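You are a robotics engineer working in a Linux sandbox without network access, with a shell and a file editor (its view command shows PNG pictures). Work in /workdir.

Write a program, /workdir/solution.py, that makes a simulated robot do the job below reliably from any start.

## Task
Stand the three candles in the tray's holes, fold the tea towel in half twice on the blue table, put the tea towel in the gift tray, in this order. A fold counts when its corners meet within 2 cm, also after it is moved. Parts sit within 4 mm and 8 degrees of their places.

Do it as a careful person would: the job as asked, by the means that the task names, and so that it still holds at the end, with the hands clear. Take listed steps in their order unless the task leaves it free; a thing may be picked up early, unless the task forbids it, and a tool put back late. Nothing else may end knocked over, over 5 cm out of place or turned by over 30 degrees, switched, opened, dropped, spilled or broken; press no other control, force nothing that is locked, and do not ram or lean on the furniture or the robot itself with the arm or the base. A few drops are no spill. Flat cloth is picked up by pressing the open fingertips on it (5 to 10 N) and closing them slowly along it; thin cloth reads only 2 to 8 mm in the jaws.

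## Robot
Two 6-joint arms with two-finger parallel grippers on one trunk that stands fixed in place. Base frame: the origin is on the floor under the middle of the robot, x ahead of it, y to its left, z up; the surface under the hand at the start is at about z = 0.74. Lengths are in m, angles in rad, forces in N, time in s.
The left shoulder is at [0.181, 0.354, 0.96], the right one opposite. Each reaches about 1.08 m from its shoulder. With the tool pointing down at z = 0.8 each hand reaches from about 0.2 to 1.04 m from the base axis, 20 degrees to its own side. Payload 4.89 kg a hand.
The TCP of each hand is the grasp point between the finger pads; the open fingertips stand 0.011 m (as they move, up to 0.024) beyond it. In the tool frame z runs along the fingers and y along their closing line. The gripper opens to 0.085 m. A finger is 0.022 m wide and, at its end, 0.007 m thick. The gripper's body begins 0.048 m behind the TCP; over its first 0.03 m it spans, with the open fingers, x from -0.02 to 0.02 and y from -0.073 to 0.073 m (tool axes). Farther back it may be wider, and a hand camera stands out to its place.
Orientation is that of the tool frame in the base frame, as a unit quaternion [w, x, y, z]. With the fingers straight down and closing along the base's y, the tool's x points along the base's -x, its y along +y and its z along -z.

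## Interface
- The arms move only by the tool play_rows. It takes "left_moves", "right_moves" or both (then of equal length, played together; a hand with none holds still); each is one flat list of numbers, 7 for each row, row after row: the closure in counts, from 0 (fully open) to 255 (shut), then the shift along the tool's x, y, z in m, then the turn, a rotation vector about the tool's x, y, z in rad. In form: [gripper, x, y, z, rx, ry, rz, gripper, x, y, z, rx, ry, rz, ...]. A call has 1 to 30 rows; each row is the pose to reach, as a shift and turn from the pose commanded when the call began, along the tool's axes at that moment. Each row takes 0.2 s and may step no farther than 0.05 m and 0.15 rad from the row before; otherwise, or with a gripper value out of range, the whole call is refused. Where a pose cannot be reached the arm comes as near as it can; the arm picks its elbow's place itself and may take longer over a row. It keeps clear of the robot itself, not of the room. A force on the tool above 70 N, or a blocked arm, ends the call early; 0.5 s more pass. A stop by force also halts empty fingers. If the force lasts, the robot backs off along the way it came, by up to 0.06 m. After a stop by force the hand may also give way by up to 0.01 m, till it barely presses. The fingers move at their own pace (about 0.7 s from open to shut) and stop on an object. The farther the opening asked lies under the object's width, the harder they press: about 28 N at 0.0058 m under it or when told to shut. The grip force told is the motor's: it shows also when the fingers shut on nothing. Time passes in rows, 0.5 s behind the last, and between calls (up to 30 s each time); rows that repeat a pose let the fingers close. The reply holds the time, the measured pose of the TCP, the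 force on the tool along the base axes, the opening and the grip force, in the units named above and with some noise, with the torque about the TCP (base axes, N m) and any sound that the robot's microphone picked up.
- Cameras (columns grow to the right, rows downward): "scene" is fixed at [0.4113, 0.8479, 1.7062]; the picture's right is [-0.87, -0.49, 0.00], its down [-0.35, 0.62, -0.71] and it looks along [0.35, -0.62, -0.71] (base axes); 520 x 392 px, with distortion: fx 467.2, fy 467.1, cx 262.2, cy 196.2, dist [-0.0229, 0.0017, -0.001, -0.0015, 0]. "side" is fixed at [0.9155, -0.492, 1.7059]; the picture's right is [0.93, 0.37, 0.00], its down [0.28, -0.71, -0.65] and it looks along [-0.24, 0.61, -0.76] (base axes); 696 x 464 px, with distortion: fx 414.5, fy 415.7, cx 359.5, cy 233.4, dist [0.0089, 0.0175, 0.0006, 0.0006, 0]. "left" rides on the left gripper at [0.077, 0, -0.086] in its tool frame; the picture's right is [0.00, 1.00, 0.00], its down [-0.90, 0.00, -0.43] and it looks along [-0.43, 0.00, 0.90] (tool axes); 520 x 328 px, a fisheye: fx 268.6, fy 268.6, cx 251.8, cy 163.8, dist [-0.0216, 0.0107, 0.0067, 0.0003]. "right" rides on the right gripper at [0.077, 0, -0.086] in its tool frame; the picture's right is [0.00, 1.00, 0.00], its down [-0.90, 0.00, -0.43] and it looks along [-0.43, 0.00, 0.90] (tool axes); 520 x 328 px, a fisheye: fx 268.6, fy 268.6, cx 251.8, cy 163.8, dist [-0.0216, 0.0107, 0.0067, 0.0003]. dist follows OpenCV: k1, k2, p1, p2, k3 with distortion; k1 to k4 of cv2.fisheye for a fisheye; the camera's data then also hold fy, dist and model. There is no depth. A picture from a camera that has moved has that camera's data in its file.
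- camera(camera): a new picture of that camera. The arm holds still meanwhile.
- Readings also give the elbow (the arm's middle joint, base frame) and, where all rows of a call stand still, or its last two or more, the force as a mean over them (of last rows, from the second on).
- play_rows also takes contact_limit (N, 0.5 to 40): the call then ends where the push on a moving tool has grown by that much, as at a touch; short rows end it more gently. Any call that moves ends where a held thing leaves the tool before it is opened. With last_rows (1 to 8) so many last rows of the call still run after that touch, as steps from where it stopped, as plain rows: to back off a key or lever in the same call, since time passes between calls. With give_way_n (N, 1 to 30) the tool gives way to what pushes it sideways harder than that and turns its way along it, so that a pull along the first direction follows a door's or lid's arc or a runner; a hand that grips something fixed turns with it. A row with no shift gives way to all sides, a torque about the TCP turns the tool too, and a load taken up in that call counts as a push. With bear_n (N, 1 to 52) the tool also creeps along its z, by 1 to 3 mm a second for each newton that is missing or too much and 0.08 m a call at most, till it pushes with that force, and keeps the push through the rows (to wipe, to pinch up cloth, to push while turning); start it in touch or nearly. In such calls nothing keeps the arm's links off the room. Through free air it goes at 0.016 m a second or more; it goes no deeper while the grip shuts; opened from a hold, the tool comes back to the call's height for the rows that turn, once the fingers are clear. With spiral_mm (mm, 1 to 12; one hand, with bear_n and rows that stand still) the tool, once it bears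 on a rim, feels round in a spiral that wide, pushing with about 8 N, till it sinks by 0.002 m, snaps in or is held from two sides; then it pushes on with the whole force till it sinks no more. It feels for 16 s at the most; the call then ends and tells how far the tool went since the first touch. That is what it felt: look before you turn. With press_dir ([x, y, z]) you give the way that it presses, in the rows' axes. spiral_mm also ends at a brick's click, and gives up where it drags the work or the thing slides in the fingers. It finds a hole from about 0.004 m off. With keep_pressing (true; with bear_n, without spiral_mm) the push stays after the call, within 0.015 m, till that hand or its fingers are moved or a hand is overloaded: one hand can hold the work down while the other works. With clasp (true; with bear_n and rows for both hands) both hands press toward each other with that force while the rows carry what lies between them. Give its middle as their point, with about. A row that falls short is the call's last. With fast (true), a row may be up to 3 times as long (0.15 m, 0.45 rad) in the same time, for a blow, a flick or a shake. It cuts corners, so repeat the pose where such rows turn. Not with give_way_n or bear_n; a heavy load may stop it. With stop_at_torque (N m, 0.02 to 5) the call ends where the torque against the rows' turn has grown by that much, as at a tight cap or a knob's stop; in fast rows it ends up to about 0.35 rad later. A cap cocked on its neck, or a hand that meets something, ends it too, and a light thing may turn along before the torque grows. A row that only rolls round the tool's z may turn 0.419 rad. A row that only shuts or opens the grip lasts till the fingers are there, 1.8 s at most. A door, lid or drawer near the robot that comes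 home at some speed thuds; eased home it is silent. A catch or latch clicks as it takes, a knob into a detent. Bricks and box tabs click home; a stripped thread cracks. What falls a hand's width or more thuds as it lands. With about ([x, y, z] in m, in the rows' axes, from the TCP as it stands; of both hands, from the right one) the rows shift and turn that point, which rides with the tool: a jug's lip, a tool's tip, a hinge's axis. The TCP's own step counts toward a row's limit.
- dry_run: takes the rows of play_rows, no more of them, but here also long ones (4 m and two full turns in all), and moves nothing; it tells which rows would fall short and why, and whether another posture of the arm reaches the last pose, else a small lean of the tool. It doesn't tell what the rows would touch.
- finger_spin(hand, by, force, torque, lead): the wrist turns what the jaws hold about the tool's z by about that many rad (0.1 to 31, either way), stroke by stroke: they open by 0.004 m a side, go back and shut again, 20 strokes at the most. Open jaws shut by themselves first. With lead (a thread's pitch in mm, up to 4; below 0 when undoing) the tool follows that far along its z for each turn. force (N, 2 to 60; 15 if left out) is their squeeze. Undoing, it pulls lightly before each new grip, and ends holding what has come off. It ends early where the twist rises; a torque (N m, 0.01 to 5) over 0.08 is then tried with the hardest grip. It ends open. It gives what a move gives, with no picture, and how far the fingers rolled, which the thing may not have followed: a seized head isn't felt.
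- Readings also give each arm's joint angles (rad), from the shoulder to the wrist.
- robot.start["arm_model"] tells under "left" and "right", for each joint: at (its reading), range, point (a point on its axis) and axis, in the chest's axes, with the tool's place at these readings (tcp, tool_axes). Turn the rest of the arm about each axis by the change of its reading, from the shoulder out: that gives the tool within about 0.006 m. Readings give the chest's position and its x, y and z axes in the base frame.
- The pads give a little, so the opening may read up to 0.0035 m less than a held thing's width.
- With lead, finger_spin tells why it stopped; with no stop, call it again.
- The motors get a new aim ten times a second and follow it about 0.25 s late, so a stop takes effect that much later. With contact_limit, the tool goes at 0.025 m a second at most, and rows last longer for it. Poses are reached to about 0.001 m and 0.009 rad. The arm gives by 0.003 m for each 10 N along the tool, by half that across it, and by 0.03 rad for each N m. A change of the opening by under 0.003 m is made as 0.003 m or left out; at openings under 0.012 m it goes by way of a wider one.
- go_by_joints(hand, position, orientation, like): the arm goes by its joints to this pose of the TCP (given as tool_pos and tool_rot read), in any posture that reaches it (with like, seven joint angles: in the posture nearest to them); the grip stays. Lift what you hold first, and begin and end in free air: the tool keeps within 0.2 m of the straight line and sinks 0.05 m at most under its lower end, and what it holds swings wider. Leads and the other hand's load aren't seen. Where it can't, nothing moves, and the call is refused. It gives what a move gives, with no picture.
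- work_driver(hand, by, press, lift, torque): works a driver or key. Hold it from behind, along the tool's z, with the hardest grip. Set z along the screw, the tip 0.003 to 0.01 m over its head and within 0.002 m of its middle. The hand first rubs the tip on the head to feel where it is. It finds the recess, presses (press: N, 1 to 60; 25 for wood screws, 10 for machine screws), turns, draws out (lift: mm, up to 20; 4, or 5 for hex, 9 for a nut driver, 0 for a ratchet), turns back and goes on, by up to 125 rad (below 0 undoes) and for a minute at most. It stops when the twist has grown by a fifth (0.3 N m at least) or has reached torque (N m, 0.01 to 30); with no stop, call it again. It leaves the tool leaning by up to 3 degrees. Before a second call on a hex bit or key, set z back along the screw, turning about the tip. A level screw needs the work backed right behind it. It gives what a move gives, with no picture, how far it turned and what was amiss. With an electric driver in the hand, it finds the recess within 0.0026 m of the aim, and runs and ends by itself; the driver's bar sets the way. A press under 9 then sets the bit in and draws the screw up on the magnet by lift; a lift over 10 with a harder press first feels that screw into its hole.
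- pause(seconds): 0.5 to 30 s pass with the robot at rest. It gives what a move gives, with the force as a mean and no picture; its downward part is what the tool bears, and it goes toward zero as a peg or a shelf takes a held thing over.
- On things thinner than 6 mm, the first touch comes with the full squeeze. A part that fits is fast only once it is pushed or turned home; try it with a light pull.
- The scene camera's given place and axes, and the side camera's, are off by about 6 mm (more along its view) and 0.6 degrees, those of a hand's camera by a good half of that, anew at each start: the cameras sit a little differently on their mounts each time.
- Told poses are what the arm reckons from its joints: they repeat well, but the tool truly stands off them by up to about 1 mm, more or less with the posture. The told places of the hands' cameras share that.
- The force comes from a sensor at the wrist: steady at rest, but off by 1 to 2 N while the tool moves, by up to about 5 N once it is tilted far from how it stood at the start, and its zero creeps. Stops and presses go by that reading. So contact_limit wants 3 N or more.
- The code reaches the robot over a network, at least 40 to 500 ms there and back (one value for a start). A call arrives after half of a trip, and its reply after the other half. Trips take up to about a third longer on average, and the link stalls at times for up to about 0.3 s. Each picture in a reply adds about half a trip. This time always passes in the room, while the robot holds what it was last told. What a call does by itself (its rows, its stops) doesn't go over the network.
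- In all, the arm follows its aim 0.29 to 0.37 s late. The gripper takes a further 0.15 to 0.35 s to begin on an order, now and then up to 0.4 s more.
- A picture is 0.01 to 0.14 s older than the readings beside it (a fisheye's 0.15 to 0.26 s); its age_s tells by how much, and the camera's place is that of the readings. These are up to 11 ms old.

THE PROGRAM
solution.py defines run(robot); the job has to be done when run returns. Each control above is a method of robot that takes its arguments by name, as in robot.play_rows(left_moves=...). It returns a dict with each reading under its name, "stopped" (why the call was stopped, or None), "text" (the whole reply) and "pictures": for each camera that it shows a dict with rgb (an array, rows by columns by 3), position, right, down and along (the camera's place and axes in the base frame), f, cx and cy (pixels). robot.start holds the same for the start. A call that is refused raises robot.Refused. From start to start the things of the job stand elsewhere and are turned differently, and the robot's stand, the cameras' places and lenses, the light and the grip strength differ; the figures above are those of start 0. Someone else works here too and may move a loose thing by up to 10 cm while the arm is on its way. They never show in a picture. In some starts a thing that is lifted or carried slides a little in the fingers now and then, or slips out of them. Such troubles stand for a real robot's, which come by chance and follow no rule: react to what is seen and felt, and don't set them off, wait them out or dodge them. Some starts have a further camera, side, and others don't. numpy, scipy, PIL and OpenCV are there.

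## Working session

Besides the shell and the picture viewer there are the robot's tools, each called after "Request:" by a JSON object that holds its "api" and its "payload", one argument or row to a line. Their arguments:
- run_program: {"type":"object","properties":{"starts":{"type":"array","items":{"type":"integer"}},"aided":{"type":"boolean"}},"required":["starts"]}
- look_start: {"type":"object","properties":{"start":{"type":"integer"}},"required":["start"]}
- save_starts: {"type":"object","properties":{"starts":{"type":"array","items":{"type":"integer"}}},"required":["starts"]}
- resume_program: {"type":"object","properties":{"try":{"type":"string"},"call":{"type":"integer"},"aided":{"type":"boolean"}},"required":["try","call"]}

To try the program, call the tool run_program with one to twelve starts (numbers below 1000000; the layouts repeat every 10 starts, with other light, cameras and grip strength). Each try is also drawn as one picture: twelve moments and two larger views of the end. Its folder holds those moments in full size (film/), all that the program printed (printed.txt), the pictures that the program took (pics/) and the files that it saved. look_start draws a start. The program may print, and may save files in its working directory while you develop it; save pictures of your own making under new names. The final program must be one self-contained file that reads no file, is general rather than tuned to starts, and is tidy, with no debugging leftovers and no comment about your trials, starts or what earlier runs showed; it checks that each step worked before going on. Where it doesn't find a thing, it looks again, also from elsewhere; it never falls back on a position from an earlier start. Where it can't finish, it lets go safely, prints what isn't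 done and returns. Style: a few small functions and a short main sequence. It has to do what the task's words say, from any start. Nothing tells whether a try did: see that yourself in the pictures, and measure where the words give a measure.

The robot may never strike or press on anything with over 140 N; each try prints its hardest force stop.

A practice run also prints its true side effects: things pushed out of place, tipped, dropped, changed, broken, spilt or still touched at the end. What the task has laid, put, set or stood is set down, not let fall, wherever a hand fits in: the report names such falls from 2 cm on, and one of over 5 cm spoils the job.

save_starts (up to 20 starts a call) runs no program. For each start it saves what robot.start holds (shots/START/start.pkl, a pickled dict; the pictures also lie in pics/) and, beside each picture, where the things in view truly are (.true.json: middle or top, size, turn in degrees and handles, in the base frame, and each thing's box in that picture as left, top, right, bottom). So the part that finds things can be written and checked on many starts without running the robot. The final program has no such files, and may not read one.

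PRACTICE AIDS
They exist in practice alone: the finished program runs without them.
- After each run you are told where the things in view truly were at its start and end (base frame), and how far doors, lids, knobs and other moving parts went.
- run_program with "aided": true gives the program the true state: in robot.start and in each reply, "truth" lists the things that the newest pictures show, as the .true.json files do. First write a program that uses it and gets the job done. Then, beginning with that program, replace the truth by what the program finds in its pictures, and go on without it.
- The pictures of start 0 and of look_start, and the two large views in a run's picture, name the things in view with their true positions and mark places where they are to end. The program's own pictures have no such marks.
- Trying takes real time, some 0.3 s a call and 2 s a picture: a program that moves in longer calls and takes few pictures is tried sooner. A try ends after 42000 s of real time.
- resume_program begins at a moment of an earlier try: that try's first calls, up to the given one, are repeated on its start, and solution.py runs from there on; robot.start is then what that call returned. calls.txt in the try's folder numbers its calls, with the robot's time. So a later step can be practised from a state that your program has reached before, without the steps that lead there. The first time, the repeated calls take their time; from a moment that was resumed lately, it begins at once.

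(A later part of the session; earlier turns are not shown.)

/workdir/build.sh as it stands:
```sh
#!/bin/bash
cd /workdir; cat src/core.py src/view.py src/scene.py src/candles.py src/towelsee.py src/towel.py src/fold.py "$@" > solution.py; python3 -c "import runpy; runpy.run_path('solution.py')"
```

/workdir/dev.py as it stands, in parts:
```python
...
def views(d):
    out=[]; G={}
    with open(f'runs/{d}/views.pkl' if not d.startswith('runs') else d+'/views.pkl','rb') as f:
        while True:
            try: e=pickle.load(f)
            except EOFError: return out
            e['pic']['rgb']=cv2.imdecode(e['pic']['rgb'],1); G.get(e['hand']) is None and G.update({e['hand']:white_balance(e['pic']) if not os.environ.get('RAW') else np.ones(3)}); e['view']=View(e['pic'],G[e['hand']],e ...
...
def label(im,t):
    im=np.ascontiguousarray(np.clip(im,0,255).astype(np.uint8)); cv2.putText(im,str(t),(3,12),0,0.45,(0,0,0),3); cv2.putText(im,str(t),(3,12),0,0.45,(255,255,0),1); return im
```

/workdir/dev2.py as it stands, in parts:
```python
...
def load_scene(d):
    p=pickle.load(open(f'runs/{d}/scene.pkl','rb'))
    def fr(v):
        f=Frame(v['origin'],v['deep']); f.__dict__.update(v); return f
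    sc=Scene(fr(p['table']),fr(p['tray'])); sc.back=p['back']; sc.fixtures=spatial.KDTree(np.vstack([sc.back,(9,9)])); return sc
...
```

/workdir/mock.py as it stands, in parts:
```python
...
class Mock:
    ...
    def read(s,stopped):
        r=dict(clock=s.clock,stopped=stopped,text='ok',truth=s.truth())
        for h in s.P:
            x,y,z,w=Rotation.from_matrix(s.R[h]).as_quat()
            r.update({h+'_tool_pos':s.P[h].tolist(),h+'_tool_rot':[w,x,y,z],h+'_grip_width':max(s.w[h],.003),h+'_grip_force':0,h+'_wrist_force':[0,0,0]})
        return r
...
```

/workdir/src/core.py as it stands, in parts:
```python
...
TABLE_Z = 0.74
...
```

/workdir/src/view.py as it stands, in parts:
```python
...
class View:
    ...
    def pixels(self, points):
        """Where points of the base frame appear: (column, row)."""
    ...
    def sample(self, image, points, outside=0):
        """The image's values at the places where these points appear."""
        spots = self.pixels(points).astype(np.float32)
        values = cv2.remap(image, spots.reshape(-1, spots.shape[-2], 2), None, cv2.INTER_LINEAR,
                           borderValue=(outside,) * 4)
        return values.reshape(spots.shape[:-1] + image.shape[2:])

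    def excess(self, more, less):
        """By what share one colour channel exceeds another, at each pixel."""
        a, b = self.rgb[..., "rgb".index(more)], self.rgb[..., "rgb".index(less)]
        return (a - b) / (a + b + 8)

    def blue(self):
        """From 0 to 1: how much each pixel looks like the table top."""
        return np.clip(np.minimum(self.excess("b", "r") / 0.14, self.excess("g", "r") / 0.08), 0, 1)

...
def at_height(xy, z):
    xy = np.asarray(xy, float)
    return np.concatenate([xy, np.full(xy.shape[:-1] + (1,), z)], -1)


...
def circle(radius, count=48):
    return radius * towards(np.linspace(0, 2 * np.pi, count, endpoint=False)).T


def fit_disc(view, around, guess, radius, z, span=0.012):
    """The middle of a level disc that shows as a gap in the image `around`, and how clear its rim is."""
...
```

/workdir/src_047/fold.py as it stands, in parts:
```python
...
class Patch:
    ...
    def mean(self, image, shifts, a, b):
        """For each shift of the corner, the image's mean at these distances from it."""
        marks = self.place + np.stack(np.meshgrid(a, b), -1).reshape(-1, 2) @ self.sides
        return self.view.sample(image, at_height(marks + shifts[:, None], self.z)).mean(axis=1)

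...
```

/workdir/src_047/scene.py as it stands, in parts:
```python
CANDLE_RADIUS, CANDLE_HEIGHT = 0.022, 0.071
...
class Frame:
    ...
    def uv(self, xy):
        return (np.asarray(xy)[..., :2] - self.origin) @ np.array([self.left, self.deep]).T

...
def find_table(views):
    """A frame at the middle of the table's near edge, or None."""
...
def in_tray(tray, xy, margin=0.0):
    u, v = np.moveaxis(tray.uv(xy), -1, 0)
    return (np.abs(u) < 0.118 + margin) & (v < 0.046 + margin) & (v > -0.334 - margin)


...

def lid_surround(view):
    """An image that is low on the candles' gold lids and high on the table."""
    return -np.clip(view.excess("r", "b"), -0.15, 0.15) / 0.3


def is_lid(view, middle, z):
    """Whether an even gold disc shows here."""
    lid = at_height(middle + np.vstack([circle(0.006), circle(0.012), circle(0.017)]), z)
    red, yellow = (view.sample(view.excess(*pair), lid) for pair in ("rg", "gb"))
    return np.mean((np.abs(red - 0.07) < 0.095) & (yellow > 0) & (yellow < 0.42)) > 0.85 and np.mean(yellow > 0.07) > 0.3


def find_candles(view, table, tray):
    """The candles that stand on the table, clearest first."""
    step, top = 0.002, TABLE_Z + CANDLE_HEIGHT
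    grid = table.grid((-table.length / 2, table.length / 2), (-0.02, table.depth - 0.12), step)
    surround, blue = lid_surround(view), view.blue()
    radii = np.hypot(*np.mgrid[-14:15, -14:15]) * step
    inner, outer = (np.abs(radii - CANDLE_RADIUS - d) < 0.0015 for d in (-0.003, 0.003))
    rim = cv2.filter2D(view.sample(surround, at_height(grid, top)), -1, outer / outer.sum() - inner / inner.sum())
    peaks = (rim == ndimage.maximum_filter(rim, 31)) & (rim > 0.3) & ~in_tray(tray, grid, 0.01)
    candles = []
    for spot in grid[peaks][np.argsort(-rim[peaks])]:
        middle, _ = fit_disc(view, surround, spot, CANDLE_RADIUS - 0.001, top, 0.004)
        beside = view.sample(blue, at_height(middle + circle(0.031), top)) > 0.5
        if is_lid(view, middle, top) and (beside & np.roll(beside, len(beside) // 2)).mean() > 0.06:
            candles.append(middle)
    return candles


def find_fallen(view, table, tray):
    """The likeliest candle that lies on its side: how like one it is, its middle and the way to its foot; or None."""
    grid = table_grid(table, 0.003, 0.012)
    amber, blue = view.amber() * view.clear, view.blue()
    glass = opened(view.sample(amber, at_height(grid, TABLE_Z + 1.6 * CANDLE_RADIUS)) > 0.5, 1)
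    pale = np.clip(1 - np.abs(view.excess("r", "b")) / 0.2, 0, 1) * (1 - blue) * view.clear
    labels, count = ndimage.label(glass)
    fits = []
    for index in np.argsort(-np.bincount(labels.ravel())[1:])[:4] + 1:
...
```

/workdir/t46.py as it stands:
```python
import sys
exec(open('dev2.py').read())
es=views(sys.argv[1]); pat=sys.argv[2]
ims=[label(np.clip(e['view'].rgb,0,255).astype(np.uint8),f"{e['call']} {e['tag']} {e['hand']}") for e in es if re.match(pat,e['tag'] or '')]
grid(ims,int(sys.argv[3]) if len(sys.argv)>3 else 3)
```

View /workdir/pics/m.png

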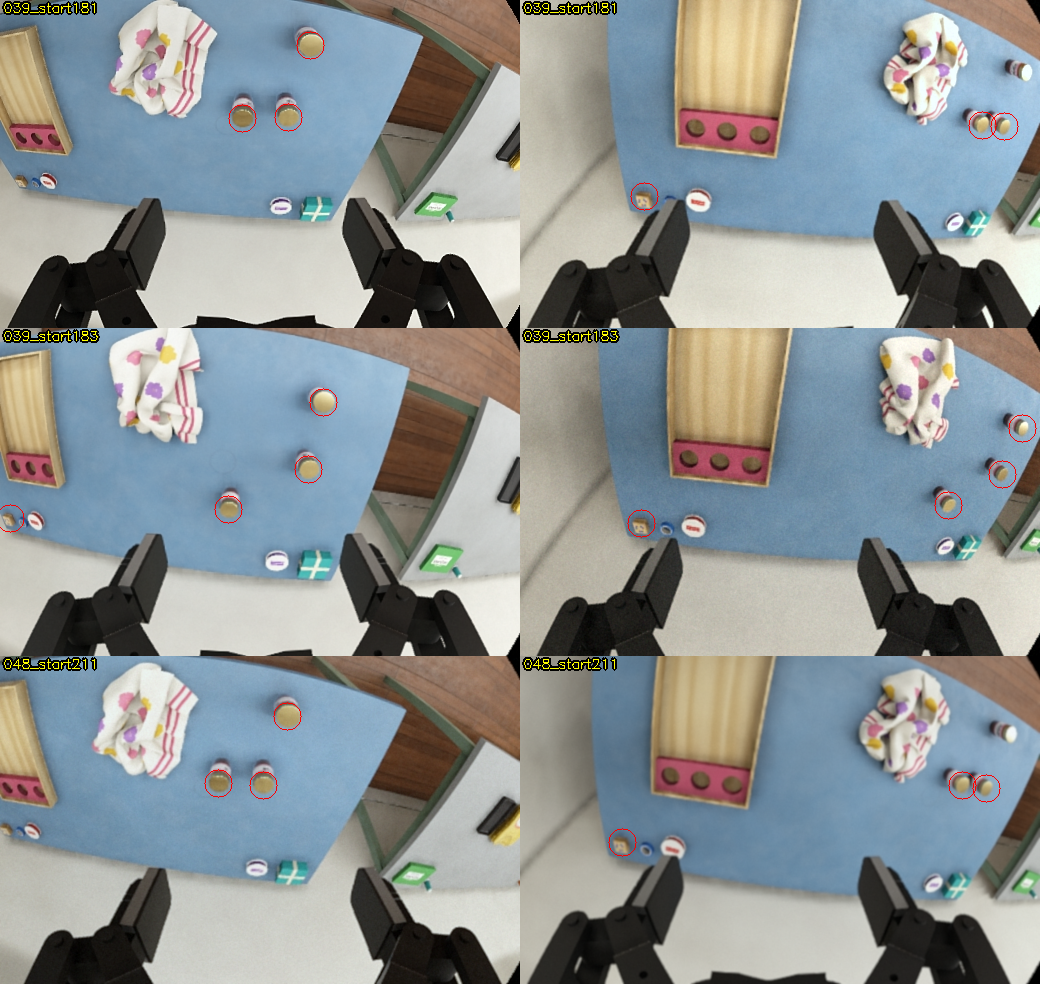

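```bash
cd /workdir && python3 - <<'EOF'
s=open('src/scene.py').read()
a=s.index('def lid_surround'); b=s.index('def is_lid')
s=s[:a]+s[b:]
a=s.index('def find_candles'); b=s.index('def find_fallen')
s=s[:a]+'''def find_lids(view, grid, surround, backdrop):
    """The candles' lids on this grid, clearest first: gaps in the image `surround`, with the backdrop on either side."""
    top, radii = TABLE_Z + CANDLE_HEIGHT, np.hypot(*np.mgrid[-14:15, -14:15]) * np.linalg.norm(grid[0, 1] - grid[0, 0])
    inner, outer = (np.abs(radii - CANDLE_RADIUS - d) < 0.0015 for d in (-0.003, 0.003))
    rim = cv2.filter2D(view.sample(surround, at_height(grid, top)), -1, outer / outer.sum() - inner / inner.sum())
    peaks = (rim == ndimage.maximum_filter(rim, 31)) & (rim > 0.3)
    for spot in grid[peaks][np.argsort(-rim[peaks])]:
        middle, clarity = fit_disc(view, surround, spot, CANDLE_RADIUS - 0.001, top, 0.004)
        beside = view.sample(backdrop, at_height(middle + circle(0.031), top)) > 0.5
        if is_lid(view, middle, top) and (beside & np.roll(beside, len(beside) // 2)).mean() > 0.06:
            view.dev = getattr(view, "dev", []) + [(round(float(clarity), 2), round(float((beside & np.roll(beside, len(beside) // 2)).mean()), 2))]  # dev
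            yield middle


def find_candles(view, table, tray):
    """The candles that stand on the table, or else on the towel."""
    grid, warmth = table.grid((-table.length / 2, table.length / 2), (-0.02, table.depth - 0.17), 0.002), view.excess("r", "b")
    pale = np.clip((0.2 - warmth) / 0.12, 0, 1)
    candles = []
    for surround, backdrop in ((-np.clip(warmth, -0.15, 0.15) / 0.3, view.blue()), (pale, pale)):
        candles += [lid for lid in find_lids(view, grid, surround, backdrop)
                    if not in_tray(tray, lid, 0.01) and all(np.linalg.norm(lid - known) > 0.035 for known in candles)]
    return candles


'''+s[b:]
open('src/scene.py','w').write(s)
EOF
cat > t67.py <<'EOF'
exec(open('dev2.py').read())
import glob
ims=[]; n=0
for d in sys.argv[1:]:
    d,_,k=d.partition(':'); es=views(d); T=find_table([e['view'] for e in es[:2]]); sc=load_scene(d); sc.table=T
    known={}
    for e in es[:int(k or 26)]:
        v=e['view']; true=np.array([x['centre'] for x in e['truth'] or [] if 'candle' in x['name']]+[(9,9,9)]); n+=1
        found=find_candles(v,sc.table,sc.tray); out=[]
        for c in found:
            if np.linalg.norm(c-v.position[:2])>0.65: continue
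            err=np.linalg.norm(true[:,:2]-c,axis=1).min()
            if err>0.015 or d.endswith('218') and e['call']>62:
                print(d,e['call'],e['tag'],np.round(T.uv(c),2),'err %.0f'%(1000*err),v.dev)
                x,y=v.pixels(np.r_[c,0.811]); im=cv2.getRectSubPix(np.clip(v.rgb,0,255).astype(np.uint8),(70,70),(float(x),float(y))); ims.append(label(cv2.resize(im,None,fx=2,fy=2),f"{d[9:]} {e['call']} {1000*err:.0f}"))
print(n,'views'); ims and grid(ims[:60],10)
EOF
time python3 t67.py 048_start218:60 048_start210 048_start211 048_start212 048_start213 048_start214 048_start215 048_start216 048_start217 048_start219
```

```text
048_start218 2  [0.07 0.17] err 344 [(0.49, 0.79), (0.43, 0.54), (0.39, 0.54), (0.58, 1.0), (0.44, 1.0), (0.49, 1.0), (0.2, 0.96)]
048_start218 5  [-0.52  0.53] err 1013 [(0.38, 0.83)]
048_start218 21  [-0.31  0.53] err 187 [(0.25, 0.25)]
048_start218 26  [-0.52  0.53] err 186 [(0.31, 0.12), (0.33, 0.83), (0.35, 0.12)]
048_start218 42  [-0.5  0.5] err 153 [(0.51, 0.17), (0.42, 0.54), (0.55, 0.17), (0.38, 0.79), (0.26, 0.29), (0.4, 0.08)]
048_start218 42  [-0.22  0.53] err 193 [(0.51, 0.17), (0.42, 0.54), (0.55, 0.17), (0.38, 0.79), (0.26, 0.29), (0.4, 0.08)]
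048_start218 42  [-0.39  0.48] err 104 [(0.51, 0.17), (0.42, 0.54), (0.55, 0.17), (0.38, 0.79), (0.26, 0.29), (0.4, 0.08)]
048_start218 47  [-0.52  0.53] err 185 [(0.31, 0.12), (0.38, 0.88), (0.34, 0.08)]
048_start218 66  [-0.52  0.53] err 184 [(0.32, 0.12), (0.42, 0.88), (0.35, 0.12)]
048_start218 68  [0.03 0.15] err 6 [(0.57, 0.71), (0.29, 0.42)]
048_start218 69  [0.04 0.15] err 2 [(0.43, 0.54), (0.28, 0.08)]
048_start218 73  [-0.52  0.53] err 185 [(0.32, 0.12), (0.31, 0.79), (0.35, 0.12)]
048_start218 75  [0.03 0.15] err 6 [(0.54, 1.0), (0.3, 0.38)]
048_start218 76  [0.03 0.15] err 3 [(0.4, 0.42), (0.27, 0.08)]
048_start218 80  [-0.52  0.53] err 186 [(0.32, 0.08), (0.38, 0.83), (0.36, 0.12)]
048_start218 82  [0.03 0.15] err 5 [(0.54, 0.67)]
048_start218 83  [0.02 0.16] err 12 [(0.26, 0.08), (0.36, 0.17), (0.29, 0.75)]
048_start218 87  [-0.52  0.53] err 186 [(0.31, 0.12), (0.31, 0.88), (0.34, 0.08)]
048_start218 89  [0.03 0.15] err 5 [(0.22, 0.25), (0.45, 0.75), (0.33, 0.33), (0.24, 0.08)]
048_start218 90  [0.03 0.15] err 3 [(0.48, 0.33)]
048_start218 94  [-0.52  0.53] err 188 [(0.31, 0.08), (0.41, 0.79), (0.33, 0.12)]
048_start218 96  [0.03 0.15] err 6 [(0.57, 0.67), (0.29, 0.42), (0.21, 0.33)]
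048_start218 97  [0.04 0.15] err 2 [(0.43, 0.54), (0.29, 0.12)]
048_start218 101  [-0.53  0.53] err 188 [(0.31, 0.08), (0.31, 0.88), (0.33, 0.12)]
048_start218 103  [0.03 0.15] err 5 [(0.54, 0.96), (0.3, 0.38)]
048_start218 104  [0.03 0.15] err 2 [(0.4, 0.42), (0.28, 0.08)]
048_start218 108  [-0.52  0.53] err 184 [(0.32, 0.12), (0.32, 0.83), (0.35, 0.12)]
048_start218 110  [0.03 0.15] err 5 [(0.53, 0.67)]
048_start218 111  [0.02 0.16] err 12 [(0.26, 0.08), (0.37, 0.17), (0.31, 0.71)]
048_start218 115  [-0.52  0.53] err 187 [(0.32, 0.12), (0.33, 0.83), (0.36, 0.12)]
048_start218 117  [0.03 0.15] err 5 [(0.21, 0.21), (0.47, 0.75), (0.34, 0.33), (0.27, 0.12), (0.22, 0.29)]
048_start218 117  [-0.2   0.05] err 254 [(0.21, 0.21), (0.47, 0.75), (0.34, 0.33), (0.27, 0.12), (0.22, 0.29)]
048_start218 118  [0.03 0.15] err 3 [(0.47, 0.38), (0.32, 0.08)]
048_start218 120  [-0.53  0.53] err 193 [(0.51, 0.58), (0.51, 0.92)]
048_start218 122  [-0.53  0.53] err 189 [(0.31, 0.08), (0.32, 0.79), (0.34, 0.12)]
048_start218 124  [0.03 0.15] err 6 [(0.56, 0.67), (0.28, 0.42)]
048_start218 125  [0.03 0.15] err 3 [(0.43, 0.58)]
048_start218 129  [-0.52  0.53] err 185 [(0.32, 0.12), (0.37, 0.88), (0.36, 0.12)]
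048_start218 131  [0.03 0.15] err 5 [(0.54, 0.96), (0.32, 0.33)]
048_start218 132  [0.03 0.15] err 3 [(0.4, 0.46), (0.28, 0.08)]
048_start218 136  [-0.53  0.53] err 187 [(0.3, 0.08), (0.3, 0.83), (0.33, 0.08)]
048_start218 138  [0.03 0.15] err 5 [(0.52, 0.67)]
048_start218 139  [0.02 0.16] err 12 [(0.26, 0.08), (0.38, 0.17), (0.3, 0.75)]
048_start218 143  [-0.52  0.53] err 185 [(0.32, 0.12), (0.34, 0.88), (0.36, 0.12)]
048_start218 145  [0.03 0.15] err 5 [(0.21, 0.25), (0.47, 0.75), (0.32, 0.33)]
048_start218 146  [0.03 0.15] err 3 [(0.48, 0.38), (0.27, 0.08)]
048_start210 2  [-0.19  0.07] err 422 [(0.57, 1.0), (0.5, 0.54), (0.46, 0.54), (0.8, 1.0), (0.66, 1.0), (0.61, 1.0), (0.25, 0.08)]
048_start210 5  [-0.53  0.53] err 835 [(0.26, 0.83)]
048_start210 21  [-0.53  0.5 ] err 163 [(0.34, 1.0), (0.22, 0.42)]
048_start210 21  [-0.31  0.53] err 185 [(0.34, 1.0), (0.22, 0.42)]
048_start210 26  [-0.53  0.53] err 189 [(0.31, 0.08), (0.33, 0.08), (0.26, 0.92)]
048_start210 42  [-0.51  0.49] err 145 [(0.52, 0.17), (0.36, 0.5), (0.54, 0.21), (0.36, 0.88)]
048_start210 44  [-0.4   0.45] err 73 [(0.58, 0.42), (0.3, 0.21), (0.68, 0.42), (0.3, 0.21), (0.3, 0.12), (0.26, 0.5), (0.32, 0.08), (0.27, 0.42)]
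048_start210 44  [-0.24  0.5 ] err 166 [(0.58, 0.42), (0.3, 0.21), (0.68, 0.42), (0.3, 0.21), (0.3, 0.12), (0.26, 0.5), (0.32, 0.08), (0.27, 0.42)]
048_start210 44  [-0.39  0.51] err 133 [(0.58, 0.42), (0.3, 0.21), (0.68, 0.42), (0.3, 0.21), (0.3, 0.12), (0.26, 0.5), (0.32, 0.08), (0.27, 0.42)]
048_start210 49  [-0.53  0.53] err 188 [(0.32, 0.08), (0.35, 0.08), (0.26, 0.79)]
048_start210 70  [-0.54  0.53] err 193 [(0.36, 0.12), (0.32, 0.08), (0.41, 0.12), (0.3, 0.79), (0.35, 0.08)]
048_start210 73 s0 [-0.53  0.53] err 190 [(0.16, 0.29), (0.27, 0.08), (0.37, 0.12)]
048_start210 82 s1 [-0.17  0.06] err 336 [(0.27, 0.08)]
048_start210 101 s2 [-0.53  0.53] err 190 [(0.25, 0.08), (0.14, 0.29), (0.36, 0.12)]
048_start210 115 s3 [0.19 0.3 ] err 468 [(0.29, 1.0)]
048_start210 116 s3 [0.12 0.3 ] err 395 [(0.27, 0.08), (0.37, 0.08), (0.3, 1.0)]
048_start210 118 over [0.33 0.01] err 703 [(0.33, 0.17)]
048_start210 119 over [0.03 0.01] err 475 [(0.3, 0.29)]
048_start211 2  [-0.17  0.05] err 487 [(0.53, 0.58), (0.48, 0.54), (0.47, 0.5), (0.63, 1.0), (0.64, 0.79), (0.62, 0.79), (0.31, 0.71), (0.25, 0.12)]
048_start211 20  [0.56 0.16] err 206 [(0.75, 1.0), (0.6, 0.58), (0.87, 1.0), (0.64, 1.0), (0.34, 0.54), (0.29, 0.12)]
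048_start211 20  [0.56 0.1 ] err 235 [(0.75, 1.0), (0.6, 0.58), (0.87, 1.0), (0.64, 1.0), (0.34, 0.54), (0.29, 0.12)]
048_start211 25  [-0.42  0.46] err 81 [(0.4, 0.08), (0.42, 0.08), (0.27, 0.92)]
048_start211 38  [0.14 0.13] err 243 [(0.49, 0.5), (0.22, 0.38), (0.65, 0.79), (0.29, 0.54), (0.2, 0.58), (0.33, 0.83), (0.23, 0.21)]
048_start211 41  [0.58 0.1 ] err 251 [(0.78, 1.0), (0.79, 1.0), (0.31, 0.12), (0.31, 0.67)]
048_start211 41  [0.58 0.16] err 227 [(0.78, 1.0), (0.79, 1.0), (0.31, 0.12), (0.31, 0.67)]
048_start211 46  [-0.48  0.52] err 154 [(0.5, 0.25), (0.46, 0.46), (0.56, 0.25), (0.44, 0.96), (0.33, 0.58)]
048_start211 46  [-0.33  0.47] err 83 [(0.5, 0.25), (0.46, 0.46), (0.56, 0.25), (0.44, 0.96), (0.33, 0.58)]
048_start211 48  [-0.46  0.49] err 119 [(0.33, 0.08), (0.36, 0.29), (0.33, 0.79), (0.37, 0.17)]
048_start211 55 s0 [0.15 0.13] err 491 [(0.33, 0.83)]
048_start211 65 s1 [0.49 0.14] err 802 [(0.39, 1.0)]
048_start211 66 s1 [0.31 0.19] err 613 [(0.35, 1.0), (0.31, 0.12), (0.3, 1.0), (0.28, 1.0), (0.26, 1.0)]
048_start211 66 s1 [0.25 0.14] err 579 [(0.35, 1.0), (0.31, 0.12), (0.3, 1.0), (0.28, 1.0), (0.26, 1.0)]
048_start211 66 s1 [0.47 0.16] err 770 [(0.35, 1.0), (0.31, 0.12), (0.3, 1.0), (0.28, 1.0), (0.26, 1.0)]
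048_start211 66 s1 [0.42 0.11] err 746 [(0.35, 1.0), (0.31, 0.12), (0.3, 1.0), (0.28, 1.0), (0.26, 1.0)]
048_start211 77 s2 [0.29 0.38] err 560 [(0.32, 1.0), (0.25, 0.12)]
048_start211 90 s3 [0.19 0.18] err 503 [(0.32, 0.12), (0.32, 1.0), (0.28, 1.0), (0.28, 1.0)]
048_start211 90 s3 [0.23 0.27] err 514 [(0.32, 0.12), (0.32, 1.0), (0.28, 1.0), (0.28, 1.0)]
048_start211 90 s3 [0.23 0.35] err 502 [(0.32, 0.12), (0.32, 1.0), (0.28, 1.0), (0.28, 1.0)]
048_start212 3  [0.27 0.09] err 21 [(0.35, 0.54), (0.31, 0.5), (0.23, 0.46), (0.51, 0.67), (0.41, 0.67), (0.31, 0.92)]
048_start212 35  [-0.4   0.52] err 150 [(0.48, 0.12), (0.21, 0.12), (0.5, 0.12), (0.31, 0.96), (0.34, 0.5)]
048_start212 35  [-0.5   0.51] err 166 [(0.48, 0.12), (0.21, 0.12), (0.5, 0.12), (0.31, 0.96), (0.34, 0.5)]
048_start212 35  [-0.39  0.49] err 115 [(0.48, 0.12), (0.21, 0.12), (0.5, 0.12), (0.31, 0.96), (0.34, 0.5)]
048_start212 40  [-0.52  0.53] err 188 [(0.27, 0.75)]
048_start212 56  [-0.48  0.51] err 152 [(0.54, 0.25), (0.49, 0.5), (0.6, 0.25), (0.47, 0.75)]
048_start212 61  [-0.52  0.53] err 187 [(0.16, 0.75)]
048_start212 73 s1 [0.37 0.12] err 677 [(0.33, 1.0)]
048_start213 2  [0.12 0.07] err 309 [(0.43, 0.54), (0.45, 0.58), (0.42, 0.5), (0.67, 1.0), (0.64, 0.83), (0.51, 1.0), (0.37, 0.96), (0.25, 0.08)]
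048_start213 2  [-0.19  0.06] err 570 [(0.43, 0.54), (0.45, 0.58), (0.42, 0.5), (0.67, 1.0), (0.64, 0.83), (0.51, 1.0), (0.37, 0.96), (0.25, 0.08)]
048_start213 3  [0.1  0.07] err 332 [(0.29, 0.54), (0.28, 0.54), (0.21, 0.5), (0.41, 0.67), (0.39, 0.92), (0.4, 1.0)]
048_start213 21  [-0.34  0.46] err 114 [(0.25, 0.54)]
048_start213 42  [-0.51  0.52] err 163 [(0.47, 0.33), (0.43, 0.12), (0.47, 0.12), (0.45, 0.79)]
048_start213 47  [-0.53  0.54] err 193 [(0.34, 0.92)]
048_start213 58  [0.12 0.07] err 318 [(0.48, 0.5), (0.21, 0.33), (0.71, 1.0), (0.39, 1.0), (0.31, 0.42), (0.23, 0.25)]
048_start213 61  [0.6  0.07] err 228 [(0.79, 1.0), (1.0, 1.0), (0.28, 0.12)]
048_start213 75  [-0.49  0.51] err 147 [(0.54, 0.29), (0.47, 0.21), (0.62, 0.29), (0.42, 0.38), (0.24, 0.38)]
048_start213 75  [-0.32  0.5 ] err 118 [(0.54, 0.29), (0.47, 0.21), (0.62, 0.29), (0.42, 0.38), (0.24, 0.38)]
048_start213 84 s0 [0.12 0.06] err 503 [(0.38, 1.0)]
048_start213 94 s1 [0.1  0.16] err 435 [(0.44, 0.96), (0.35, 1.0)]
048_start213 94 s1 [0.24 0.18] err 548 [(0.44, 0.96), (0.35, 1.0)]
048_start213 106 s2 [-0.06  0.31] err 225 [(0.34, 1.0), (0.33, 1.0), (0.26, 0.17)]
048_start213 106 s2 [0.2  0.22] err 500 [(0.34, 1.0), (0.33, 1.0), (0.26, 0.17)]
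048_start214 14  [-0.53  0.53] err 780 [(0.22, 0.62)]
048_start214 16  [0.03 0.31] err 248 [(0.61, 1.0), (0.51, 0.58), (0.49, 0.5), (0.86, 1.0), (0.87, 1.0), (0.73, 0.75), (0.27, 0.88)]
048_start214 24  [-0.52  0.47] err 137 [(0.36, 0.71)]
048_start214 31  [0.09 0.22] err 291 [(0.82, 1.0), (0.71, 0.58), (1.0, 1.0), (1.0, 0.75), (0.27, 0.88)]
048_start214 45  [-0.48  0.48] err 116 [(0.56, 0.42), (0.67, 0.42), (0.39, 0.67)]
048_start214 47  [-0.18  0.53] err 222 [(0.44, 0.58), (0.59, 0.62), (0.22, 0.17)]
048_start214 52  [-0.53  0.53] err 180 [(0.41, 0.17), (0.49, 0.21), (0.24, 0.62)]
048_start214 68  [-0.45  0.47] err 94 [(0.51, 0.12), (0.55, 0.12), (0.34, 0.67)]
048_start214 75 s0 [0.03 0.3 ] err 312 [(0.21, 0.21), (0.28, 0.88)]
048_start214 91 s1 [0.03 0.3 ] err 311 [(0.28, 0.92), (0.2, 0.25)]
048_start214 107 s2 [0.08 0.22] err 386 [(0.28, 0.88), (0.21, 0.33), (0.27, 0.92)]
048_start214 107 s2 [0.03 0.3 ] err 312 [(0.28, 0.88), (0.21, 0.33), (0.27, 0.92)]
048_start215 7  [0.54 0.32] err 218 [(0.71, 0.58), (0.55, 0.58), (0.35, 0.54), (1.0, 0.79), (0.83, 0.62), (0.3, 0.5)]
048_start215 16  [-0.16  0.08] err 424 [(0.52, 0.54), (0.49, 0.62), (0.44, 0.38), (0.79, 1.0), (0.5, 1.0), (0.28, 0.08)]
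048_start215 66  [-0.48  0.52] err 151 [(0.51, 0.33), (0.45, 0.5), (0.3, 0.29), (0.62, 0.33), (0.4, 0.62), (0.21, 0.62)]
048_start215 66  [-0.31  0.46] err 87 [(0.51, 0.33), (0.45, 0.5), (0.3, 0.29), (0.62, 0.33), (0.4, 0.62), (0.21, 0.62)]
048_start215 66  [-0.32  0.53] err 148 [(0.51, 0.33), (0.45, 0.5), (0.3, 0.29), (0.62, 0.33), (0.4, 0.62), (0.21, 0.62)]
048_start215 73 s0 [-0.16  0.06] err 331 [(0.27, 0.08), (0.23, 0.29)]
048_start215 83 s1 [-0.16  0.06] err 332 [(0.26, 0.08), (0.22, 0.29)]
048_start215 84 s1 [0.3  0.16] err 598 [(0.25, 0.08), (0.37, 0.17), (0.33, 1.0), (0.29, 1.0), (0.28, 1.0)]
048_start215 84 s1 [0.27 0.11] err 593 [(0.25, 0.08), (0.37, 0.17), (0.33, 1.0), (0.29, 1.0), (0.28, 1.0)]
048_start215 84 s1 [0.39 0.14] err 695 [(0.25, 0.08), (0.37, 0.17), (0.33, 1.0), (0.29, 1.0), (0.28, 1.0)]
048_start215 96 s2 [0.27 0.33] err 537 [(0.25, 0.08), (0.38, 0.12), (0.37, 1.0)]
048_start215 107 s3 [-0.16  0.06] err 332 [(0.28, 0.08), (0.23, 0.29)]
048_start216 2  [-0.16  0.07] err 532 [(0.55, 0.83), (0.48, 0.58), (0.44, 0.5), (0.76, 1.0), (0.82, 1.0), (0.59, 0.83), (0.24, 0.08)]
048_start216 13  [-0.49  0.48] err 121 [(0.28, 0.29), (0.24, 0.17), (0.35, 0.46), (0.31, 0.54)]
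048_start216 13  [-0.36  0.5 ] err 124 [(0.28, 0.29), (0.24, 0.17), (0.35, 0.46), (0.31, 0.54)]
048_start216 15  [-0.48  0.46] err 98 [(0.33, 0.38), (0.28, 0.08)]
048_start216 15  [-0.35  0.49] err 121 [(0.33, 0.38), (0.28, 0.08)]
048_start216 17  [-0.48  0.46] err 99 [(0.34, 0.38), (0.29, 0.08)]
048_start216 17  [-0.35  0.49] err 121 [(0.34, 0.38), (0.29, 0.08)]
048_start216 19  [-0.47  0.44] err 85 [(0.31, 0.21), (0.3, 0.12), (0.41, 0.12), (0.18, 0.21), (0.29, 0.38)]
048_start216 19  [-0.36  0.45] err 81 [(0.31, 0.21), (0.3, 0.12), (0.41, 0.12), (0.18, 0.21), (0.29, 0.38)]
048_start216 19  [-0.28  0.52] err 183 [(0.31, 0.21), (0.3, 0.12), (0.41, 0.12), (0.18, 0.21), (0.29, 0.38)]
048_start216 19  [-0.35  0.52] err 145 [(0.31, 0.21), (0.3, 0.12), (0.41, 0.12), (0.18, 0.21), (0.29, 0.38)]
048_start216 34  [-0.19  0.06] err 395 [(0.44, 0.5), (0.32, 0.46), (0.25, 0.25), (0.67, 1.0), (0.45, 0.67), (0.37, 0.33), (0.27, 0.08), (0.27, 0.08)]
048_start216 37  [0.55 0.07] err 292 [(0.74, 0.62), (0.51, 0.58), (1.0, 1.0), (0.72, 0.58), (0.3, 0.08)]
048_start216 42  [-0.48  0.5 ] err 134 [(0.55, 0.29), (0.62, 0.29), (0.37, 0.21)]
048_start216 44  [-0.28  0.45] err 77 [(0.49, 0.54), (0.3, 0.21), (0.63, 0.58), (0.17, 0.17), (0.32, 0.33), (0.26, 0.21)]
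048_start216 44  [-0.5   0.52] err 161 [(0.49, 0.54), (0.3, 0.21), (0.63, 0.58), (0.17, 0.17), (0.32, 0.33), (0.26, 0.21)]
048_start216 44  [-0.46  0.47] err 95 [(0.49, 0.54), (0.3, 0.21), (0.63, 0.58), (0.17, 0.17), (0.32, 0.33), (0.26, 0.21)]
048_start216 44  [-0.42  0.45] err 59 [(0.49, 0.54), (0.3, 0.21), (0.63, 0.58), (0.17, 0.17), (0.32, 0.33), (0.26, 0.21)]
048_start216 60  [0.55 0.06] err 336 [(0.75, 0.71), (1.0, 1.0), (0.3, 0.08)]
048_start216 65  [-0.47  0.52] err 146 [(0.53, 0.29), (0.5, 0.21), (0.61, 0.33), (0.46, 0.67)]
048_start216 82 s1 [-0.15  0.07] err 334 [(0.29, 0.08), (0.22, 0.29)]
048_start217 3  [0.14 0.17] err 167 [(0.36, 0.54), (0.31, 0.25), (0.25, 0.46), (0.46, 0.67), (0.42, 0.62), (0.35, 0.83), (0.25, 0.71)]
048_start217 5  [-0.52  0.54] err 890 [(0.24, 0.83)]
048_start217 13  [-0.51  0.53] err 881 [(0.31, 0.88)]
048_start217 23  [-0.5   0.49] err 154 [(0.34, 0.79)]
048_start217 25  [-0.4   0.45] err 73 [(0.3, 0.08), (0.34, 0.54), (0.33, 0.12)]
048_start217 25  [-0.33  0.51] err 147 [(0.3, 0.08), (0.34, 0.54), (0.33, 0.12)]
048_start217 25  [-0.34  0.45] err 92 [(0.3, 0.08), (0.34, 0.54), (0.33, 0.12)]
048_start217 27  [-0.4   0.45] err 72 [(0.31, 0.08), (0.31, 0.54), (0.29, 0.17)]
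048_start217 27  [-0.33  0.52] err 153 [(0.31, 0.08), (0.31, 0.54), (0.29, 0.17)]
048_start217 27  [-0.34  0.47] err 106 [(0.31, 0.08), (0.31, 0.54), (0.29, 0.17)]
048_start217 32  [-0.51  0.53] err 194 [(0.33, 0.08), (0.35, 0.08), (0.32, 0.88)]
048_start217 39  [-0.47  0.48] err 120 [(0.51, 0.46), (0.35, 0.5), (0.62, 0.42), (0.39, 0.67)]
048_start217 41  [-0.49  0.55] err 191 [(0.35, 0.21), (0.34, 0.38), (0.27, 0.5), (0.27, 0.33), (0.22, 0.54)]
048_start217 41  [-0.16  0.54] err 231 [(0.35, 0.21), (0.34, 0.38), (0.27, 0.5), (0.27, 0.33), (0.22, 0.54)]
048_start217 45  [-0.52  0.54] err 203 [(0.31, 0.08), (0.34, 0.08), (0.26, 0.83)]
048_start217 64  [-0.52  0.54] err 201 [(0.32, 0.08), (0.31, 0.79), (0.34, 0.08)]
048_start217 66  [-0.17  0.07] err 342 [(0.24, 0.25), (0.36, 0.38), (0.25, 0.08)]
048_start217 67  [0.14 0.17] err 154 [(0.29, 0.08), (0.29, 0.08), (0.22, 0.67)]
048_start217 78  [-0.52  0.54] err 201 [(0.32, 0.08), (0.34, 0.08), (0.27, 0.79)]
048_start217 83  [0.13 0.18] err 172 [(0.76, 1.0), (1.0, 1.0), (0.41, 0.17), (0.38, 0.54)]
048_start219 28  [0.47 0.24] err 246 [(0.76, 1.0), (0.32, 0.08), (1.0, 1.0), (0.39, 0.12), (0.29, 0.46)]
048_start219 45  [-0.51  0.51] err 167 [(0.49, 0.12), (0.51, 0.12), (0.45, 0.88)]
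048_start219 77  [-0.48  0.5 ] err 144 [(0.55, 0.21), (0.43, 0.08), (0.64, 0.21), (0.28, 0.17), (0.38, 0.21)]
048_start219 77  [-0.32  0.5 ] err 123 [(0.55, 0.21), (0.43, 0.08), (0.64, 0.21), (0.28, 0.17), (0.38, 0.21)]
048_start219 84 s0 [-0.15  0.06] err 334 [(0.26, 0.25), (0.29, 0.12)]
048_start219 94 s1 [ 0.55 -0.02] err 908 [(0.14, 0.17), (0.23, 0.29)]
294 views
real	0m25.017s
user	0m24.520s
sys	0m0.810s
```

View /workdir/pics/m.png

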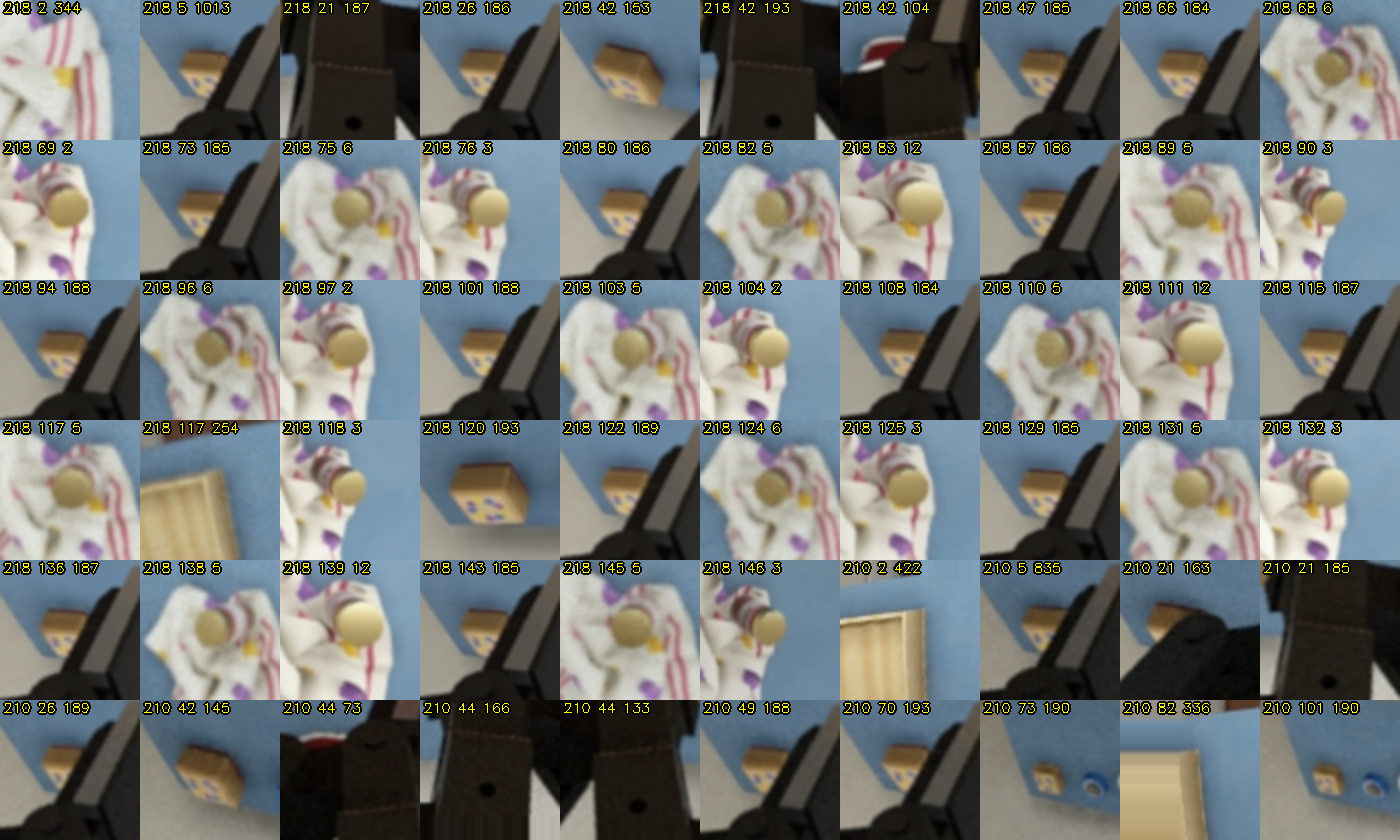

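```bash
cd /workdir && python3 - <<'EOF'
s=open('src/scene.py').read()
a=s.index('def find_lids'); b=s.index('def find_fallen')
s=s[:a]+'''def find_lids(view, table, tray, surround, backdrop, least):
    """The lids that show at least this clearly as gaps in the image `surround`, with the backdrop on either side."""
    step, top = 0.002, TABLE_Z + CANDLE_HEIGHT
    grid = table.grid((-table.length / 2, table.length / 2), (-0.02, table.depth - 0.19), step)
    radii = np.hypot(*np.mgrid[-14:15, -14:15]) * step
    inner, outer = (np.abs(radii - CANDLE_RADIUS - d) < 0.0015 for d in (-0.003, 0.003))
    rim = cv2.filter2D(view.sample(surround, at_height(grid, top)), -1, outer / outer.sum() - inner / inner.sum())
    peaks = (rim == ndimage.maximum_filter(rim, 31)) & (rim > least) & ~in_tray(tray, grid, 0.01)
    lids = []
    for spot in grid[peaks][np.argsort(-rim[peaks])]:
        middle, _ = fit_disc(view, surround, spot, CANDLE_RADIUS - 0.001, top, 0.004)
        beside = view.sample(backdrop, at_height(middle + circle(0.031), top)) > 0.5
        if is_lid(view, middle, top) and (beside & np.roll(beside, len(beside) // 2)).mean() > 0.06:
            lids.append(middle)
            view.dev = getattr(view, "dev", []) + [(least, round(float(rim[np.all(grid == spot, axis=-1)][0]), 2))]  # dev
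    return lids


def find_candles(view, table, tray):
    """The candles that stand on the table, or else on the towel; clearest first."""
    warmth = view.excess("r", "b")
    pale = np.clip((0.2 - warmth) / 0.12, 0, 1) * view.clear
    return (find_lids(view, table, tray, -np.clip(warmth, -0.15, 0.15) / 0.3, view.blue(), 0.3)
            or find_lids(view, table, tray, pale, pale, 0.5))


'''+s[b:]
open('src/scene.py','w').write(s)
s=open('t67.py').read()
s=s.replace("print(d,e['call'],e['tag'],np.round(T.uv(c),2),'err %.0f'%(1000*err),v.dev)","print(d[9:],e['call'],e['tag'],np.round(T.uv(c),2),'err %.0f'%(1000*err),v.dev[-1],end=' | ')")
open('t67.py','w').write(s)
EOF
python3 t67.py 048_start218:28 048_start210 048_start211 048_start212 048_start213 048_start214 048_start215 048_start216 048_start217 048_start219
```

```text
218 42  [-0.5  0.5] err 153 (0.3, 0.54) | 218 68  [0.03 0.15] err 6 (0.5, 0.62) | 218 69  [0.04 0.15] err 2 (0.5, 0.56) | 218 75  [0.03 0.15] err 6 (0.5, 0.57) | 218 82  [0.03 0.15] err 5 (0.5, 0.58) | 218 89  [0.03 0.15] err 5 (0.5, 0.62) | 218 90  [0.03 0.15] err 3 (0.5, 0.51) | 210 42  [-0.51  0.49] err 143 (0.3, 0.43) | 211 46  [-0.48  0.52] err 154 (0.3, 0.71) | 211 48  [-0.46  0.49] err 119 (0.3, 0.37) | 212 3  [0.27 0.09] err 21 (0.3, 0.31) | 212 56  [-0.48  0.51] err 152 (0.3, 0.62) | 213 42  [-0.51  0.52] err 163 (0.3, 0.69) | 213 75  [-0.49  0.51] err 147 (0.3, 0.67) | 215 66  [-0.48  0.51] err 143 (0.3, 0.3) | 215 66  [-0.31  0.46] err 87 (0.3, 0.3) | 216 13  [-0.36  0.5 ] err 124 (0.3, 0.33) | 216 13  [-0.49  0.48] err 121 (0.3, 0.33) | 216 15  [-0.48  0.46] err 98 (0.3, 0.36) | 216 17  [-0.48  0.46] err 99 (0.3, 0.36) | 216 19  [-0.47  0.44] err 85 (0.3, 0.31) | 216 19  [-0.36  0.45] err 81 (0.3, 0.31) | 216 44  [-0.28  0.45] err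 77 (0.3, 0.31) | 217 39  [-0.47  0.48] err 120 (0.3, 0.42) | 219 45  [-0.5  0.5] err 155 (0.3, 0.49) | 219 77  [-0.48  0.5 ] err 144 (0.3, 0.6) | 262 views
```

```bash
cd /workdir && for k in 210 211 212 213 215 217 219; do grep -E "== (tray|slid):|laid r.*" runs/048_start$k/log.txt | grep -E "==" | cut -c1-170 | head -4 | sed "s/^/$k /"; done; grep -E "== (over|tail|strip|packet)|nipped|placed" runs/048_start211/log.txt | cut -c1-250; python3 t46.py 048_start211 'packet|tail|holes' 3
```

```text
210 #184 [4349s clk 401.8] == slid: [[90, -19, -11], [86, -12, 5], [81, -19, 6], [90, -23, 1]] open 0.26 top 0.757 pairs [9, 11, 12, 13, 18, 19]
210 #196 [4609s clk 433.6] == tray: [[-87, 6, 19], [-86, 4, 5], [-81, 0, 6], [-87, 0, 9]] open 0.26 top 0.78 pairs [6, 6, 7, 12, 14, 16]
210 #200 [4641s clk 440.4] == tray: [[-87, 5, 17], [-86, 4, 6], [-81, 0, 6], [-88, 1, 9]] open 0.26 top 0.773 pairs [5, 6, 8, 9, 11, 13]
210 #340 [8218s clk 789.0] == slid: [[85, -25, 1], [83, -19, 3], [86, -13, 9], [89, -19, -5]] open 0.25 top 0.758 pairs [7, 9, 9, 10, 14, 16]
211 #167 [3743s clk 348.0] == slid: [[-91, -31, -9], [-77, -14, -23], [-89, -27, -25], [-80, -32, -10]] open 0.24 top 0.766 pairs [11, 17, 18, 18, 23, 26]
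211 #179 [4196s clk 385.0] == tray: [[80, 27, 5], [-17, 312, -144], [20, 338, -228], [30, 243, 56]] open 0.23 top 0.803 pairs [96, 217, 228, 300, 336, 394]
212 #166 [4002s clk 385.6] == slid: [[-83, -17, 3], [-83, -21, -7], [-89, -25, -7], [-83, -21, 0]] open 0.27 top 0.757 pairs [5, 7, 7, 10, 11, 14]
212 #178 [4379s clk 421.2] == tray: [[83, 2, 5], [23, 71, 24], [89, -1, 10], [83, -2, 7]] open 0.26 top 0.77 pairs [4, 7, 8, 93, 96, 99]
212 #182 [4404s clk 429.5] == tray: [[83, 2, 5], [23, 71, 24], [89, -1, 10], [83, -2, 7]] open 0.26 top 0.77 pairs [4, 7, 8, 93, 96, 99]
212 #186 [4428s clk 437.8] == tray: [[83, 2, 5], [23, 71, 24], [89, -1, 10], [83, -2, 7]] open 0.26 top 0.77 pairs [4, 7, 8, 93, 96, 99]
213 #219 [4802s clk 477.5] == slid: [[82, -26, 3], [85, -28, -4], [91, -26, -5], [86, -21, 3]] open 0.25 top 0.757 pairs [6, 6, 8, 10, 11, 12]
213 #231 [5200s clk 514.6] == tray: [[-81, -3, 6], [-81, -3, 10], [-88, 5, 11], [-84, -2, 5]] open 0.26 top 0.784 pairs [3, 4, 6, 10, 11, 12]
213 #235 [5248s clk 521.6] == tray: [[-81, -3, 6], [-82, -3, 9], [-88, 5, 11], [-84, -2, 5]] open 0.26 top 0.768 pairs [3, 3, 5, 10, 10, 12]
215 #173 [4103s clk 401.8] == slid: [[-89, -22, 4], [-91, -22, -13], [-90, -23, -11], [-75, -24, -11]] open 0.27 top 0.76 pairs [2, 15, 15, 16, 17, 21]
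215 #185 [4479s clk 437.9] == tray: [[87, 0, 8], [5, 91, 9], [89, 0, 19], [74, -3, 18]] open 0.26 top 0.768 pairs [11, 15, 17, 117, 122, 124]
215 #189 [4500s clk 446.0] == tray: [[87, 0, 8], [5, 91, 9], [89, 0, 19], [74, -3, 18]] open 0.26 top 0.768 pairs [11, 15, 17, 117, 122, 124]
215 #193 [4524s clk 454.1] == tray: [[87, 0, 8], [5, 91, 9], [89, 0, 19], [74, -3, 18]] open 0.26 top 0.768 pairs [11, 15, 17, 117, 122, 124]
217 #244 [5545s clk 572.7] == slid: [[-81, -27, -3], [-85, -26, -4], [-86, -21, -12], [-86, -21, 0]] open 0.26 top 0.758 pairs [4, 6, 8, 9, 12, 12]
217 #256 [5873s clk 607.7] == tray: [[82, -2, 6], [84, -1, 9], [84, 5, 19], [86, 0, 5]] open 0.26 top 0.781 pairs [4, 5, 5, 12, 15, 15]
217 #260 [5915s clk 616.0] == tray: [[83, -2, 6], [84, -1, 9], [85, 4, 19], [86, 0, 5]] open 0.26 top 0.767 pairs [3, 4, 5, 11, 14, 15]
219 #178 [3315s clk 371.9] == slid: [[90, -26, -3], [81, -20, 0], [79, -9, 14], [85, -19, -8]] open 0.27 top 0.765 pairs [9, 10, 11, 18, 25, 26]
219 #190 [3880s clk 407.0] == tray: [[-90, 2, 7], [-83, 2, 6], [-80, 8, 5], [-75, 33, 10]] open 0.26 top 0.776 pairs [7, 7, 12, 26, 32, 35]
#98 [2065s clk 216.0] == over [([4, -1], 0.83), ([-1, -10], 0.85)] span 0.490: [[250, 1, 0], [-235, 7, 13], [-237, 287, 12], [192, 204, 1]] open 0.82 top 0.774 pairs [211, 280, 437, 471, 485, 564]
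#106 [2247s clk 232.8] nipped 38N 38N l:[ 0.735 -0.067  0.764 -2.362  0.     0.899] w=0.0017 F=[-2.  -0.4  2. ] r:[ 0.439 -0.358  0.764  0.78  -0.006 -0.902] w=0.0021 F=[ 0.7  0.7 -1.6]
#112 [2463s clk 242.6] == tail [([2, -4], 0.75), ([0, -9], 0.99)] span 0.492: [[251, 66, 66], [-229, 84, 67], [-243, 1, 0], [240, 8, 13]] open 0.56 top 0.812 pairs [80, 107, 478, 481, 483, 503]
#115 [2511s clk 244.7] == tail [([1, 0], 0.79), ([-1, -4], 1.03)] span 0.494: [[244, 20, 52], [-237, 40, 61], [-244, 3, 0], [240, 9, 13]] open 0.5 top 0.802 pairs [41, 72, 481, 481, 485, 491]
#118 [2548s clk 246.3] == tail [([1, 0], 0.8), ([-2, -1], 0.99)] span 0.494: [[243, 19, 52], [-237, 37, 61], [-247, 4, 0], [240, 9, 13]] open 0.5 top 0.802 pairs [40, 70, 480, 481, 487, 492]
#119 [2606s clk 248.6] placed l:[ 0.787 -0.135  0.776 -2.378  0.003  0.795] w=0.0017 F=[-2.1 -0.7  1.4] r:[ 0.486 -0.42   0.777  0.76   0.001 -0.799] w=0.0017 F=[ 0.7  0.8 -1.6]
#124 [2671s clk 257.5] == strip: [[241, 4, 18], [-242, 13, 14], [-248, -1, 0], [240, 7, 12]] open 0.5 top 0.759 pairs [7, 21, 482, 483, 489, 489]
#134 [2910s clk 288.6] == over [([9, -3], 0.85), ([6, -1], 0.81)] span 0.182: [[-83, 0, 11], [-64, 484, 14], [-85, 489, 0], [-78, -4, 11]] open 0.52 top 0.758 pairs [6, 26, 485, 489, 490, 493]
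#142 [3083s clk 305.5] nipped 37N 34N l:[ 0.645 -0.156  0.768 -2.369  0.297  0.901] w=0.0023 F=[-1.4 -0.1  2.4] r:[ 0.546 -0.254  0.767  0.774  0.304 -0.903] w=0.0027 F=[ 0.2  0.9 -0.5]
#148 [3332s clk 318.4] == tail [([-80, 13], 0.49), ([-77, -10], 0.92)] span 0.174: [[-65, 136, 83], [-76, 9, 0], [-85, 1, 0], [-52, 140, 72]] open 0.3 top 0.826 pairs [13, 18, 151, 152, 160, 160]
#151 [3392s clk 320.7] == tail [([6, 2], 0.8), ([0, 0], 1.1)] span 0.176: [[-76, 30, 68], [-74, 9, 0], [-84, 0, 0], [-61, 36, 58]] open 0.26 top 0.81 pairs [13, 19, 65, 71, 72, 75]
#154 [3450s clk 322.4] == tail [([0, 3], 0.79), ([0, 1], 1.09)] span 0.173: [[-76, 31, 68], [-74, 9, 0], [-84, 0, 0], [-63, 38, 58]] open 0.26 top 0.809 pairs [13, 18, 66, 71, 72, 75]
#155 [3484s clk 324.0] placed l:[ 0.654 -0.184  0.783 -2.377  0.304  0.799] w=0.0023 F=[-1.   0.4  2.5] r:[ 0.552 -0.28   0.783  0.76   0.306 -0.792] w=0.0027 F=[ 0.7  0.5 -0.4]
#159 [3569s clk 332.6] == packet: [[-84, 4, 16], [-74, 5, 0], [-83, -4, 0], [-74, 5, 12]] open 0.26 top 0.765 pairs [11, 12, 13, 18, 18, 19]
#161 [3576s clk 334.4] == packetcorner APART 11 [[-90, 0], [-92, 4], [-90, -7]]: [[-89, -7, 16], [-80, -5, 0], [-89, -15, 0], [-80, -5, 12]] open 0.26 top 0.765 pairs [11, 12, 13, 18, 18, 19]
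#172 [3884s clk 365.5] nipped 36N r:[ 0.588 -0.209  0.765  0.77   0.003 -0.896] w=0.0124 F=[ 1.2  1.2 -2.1]
```

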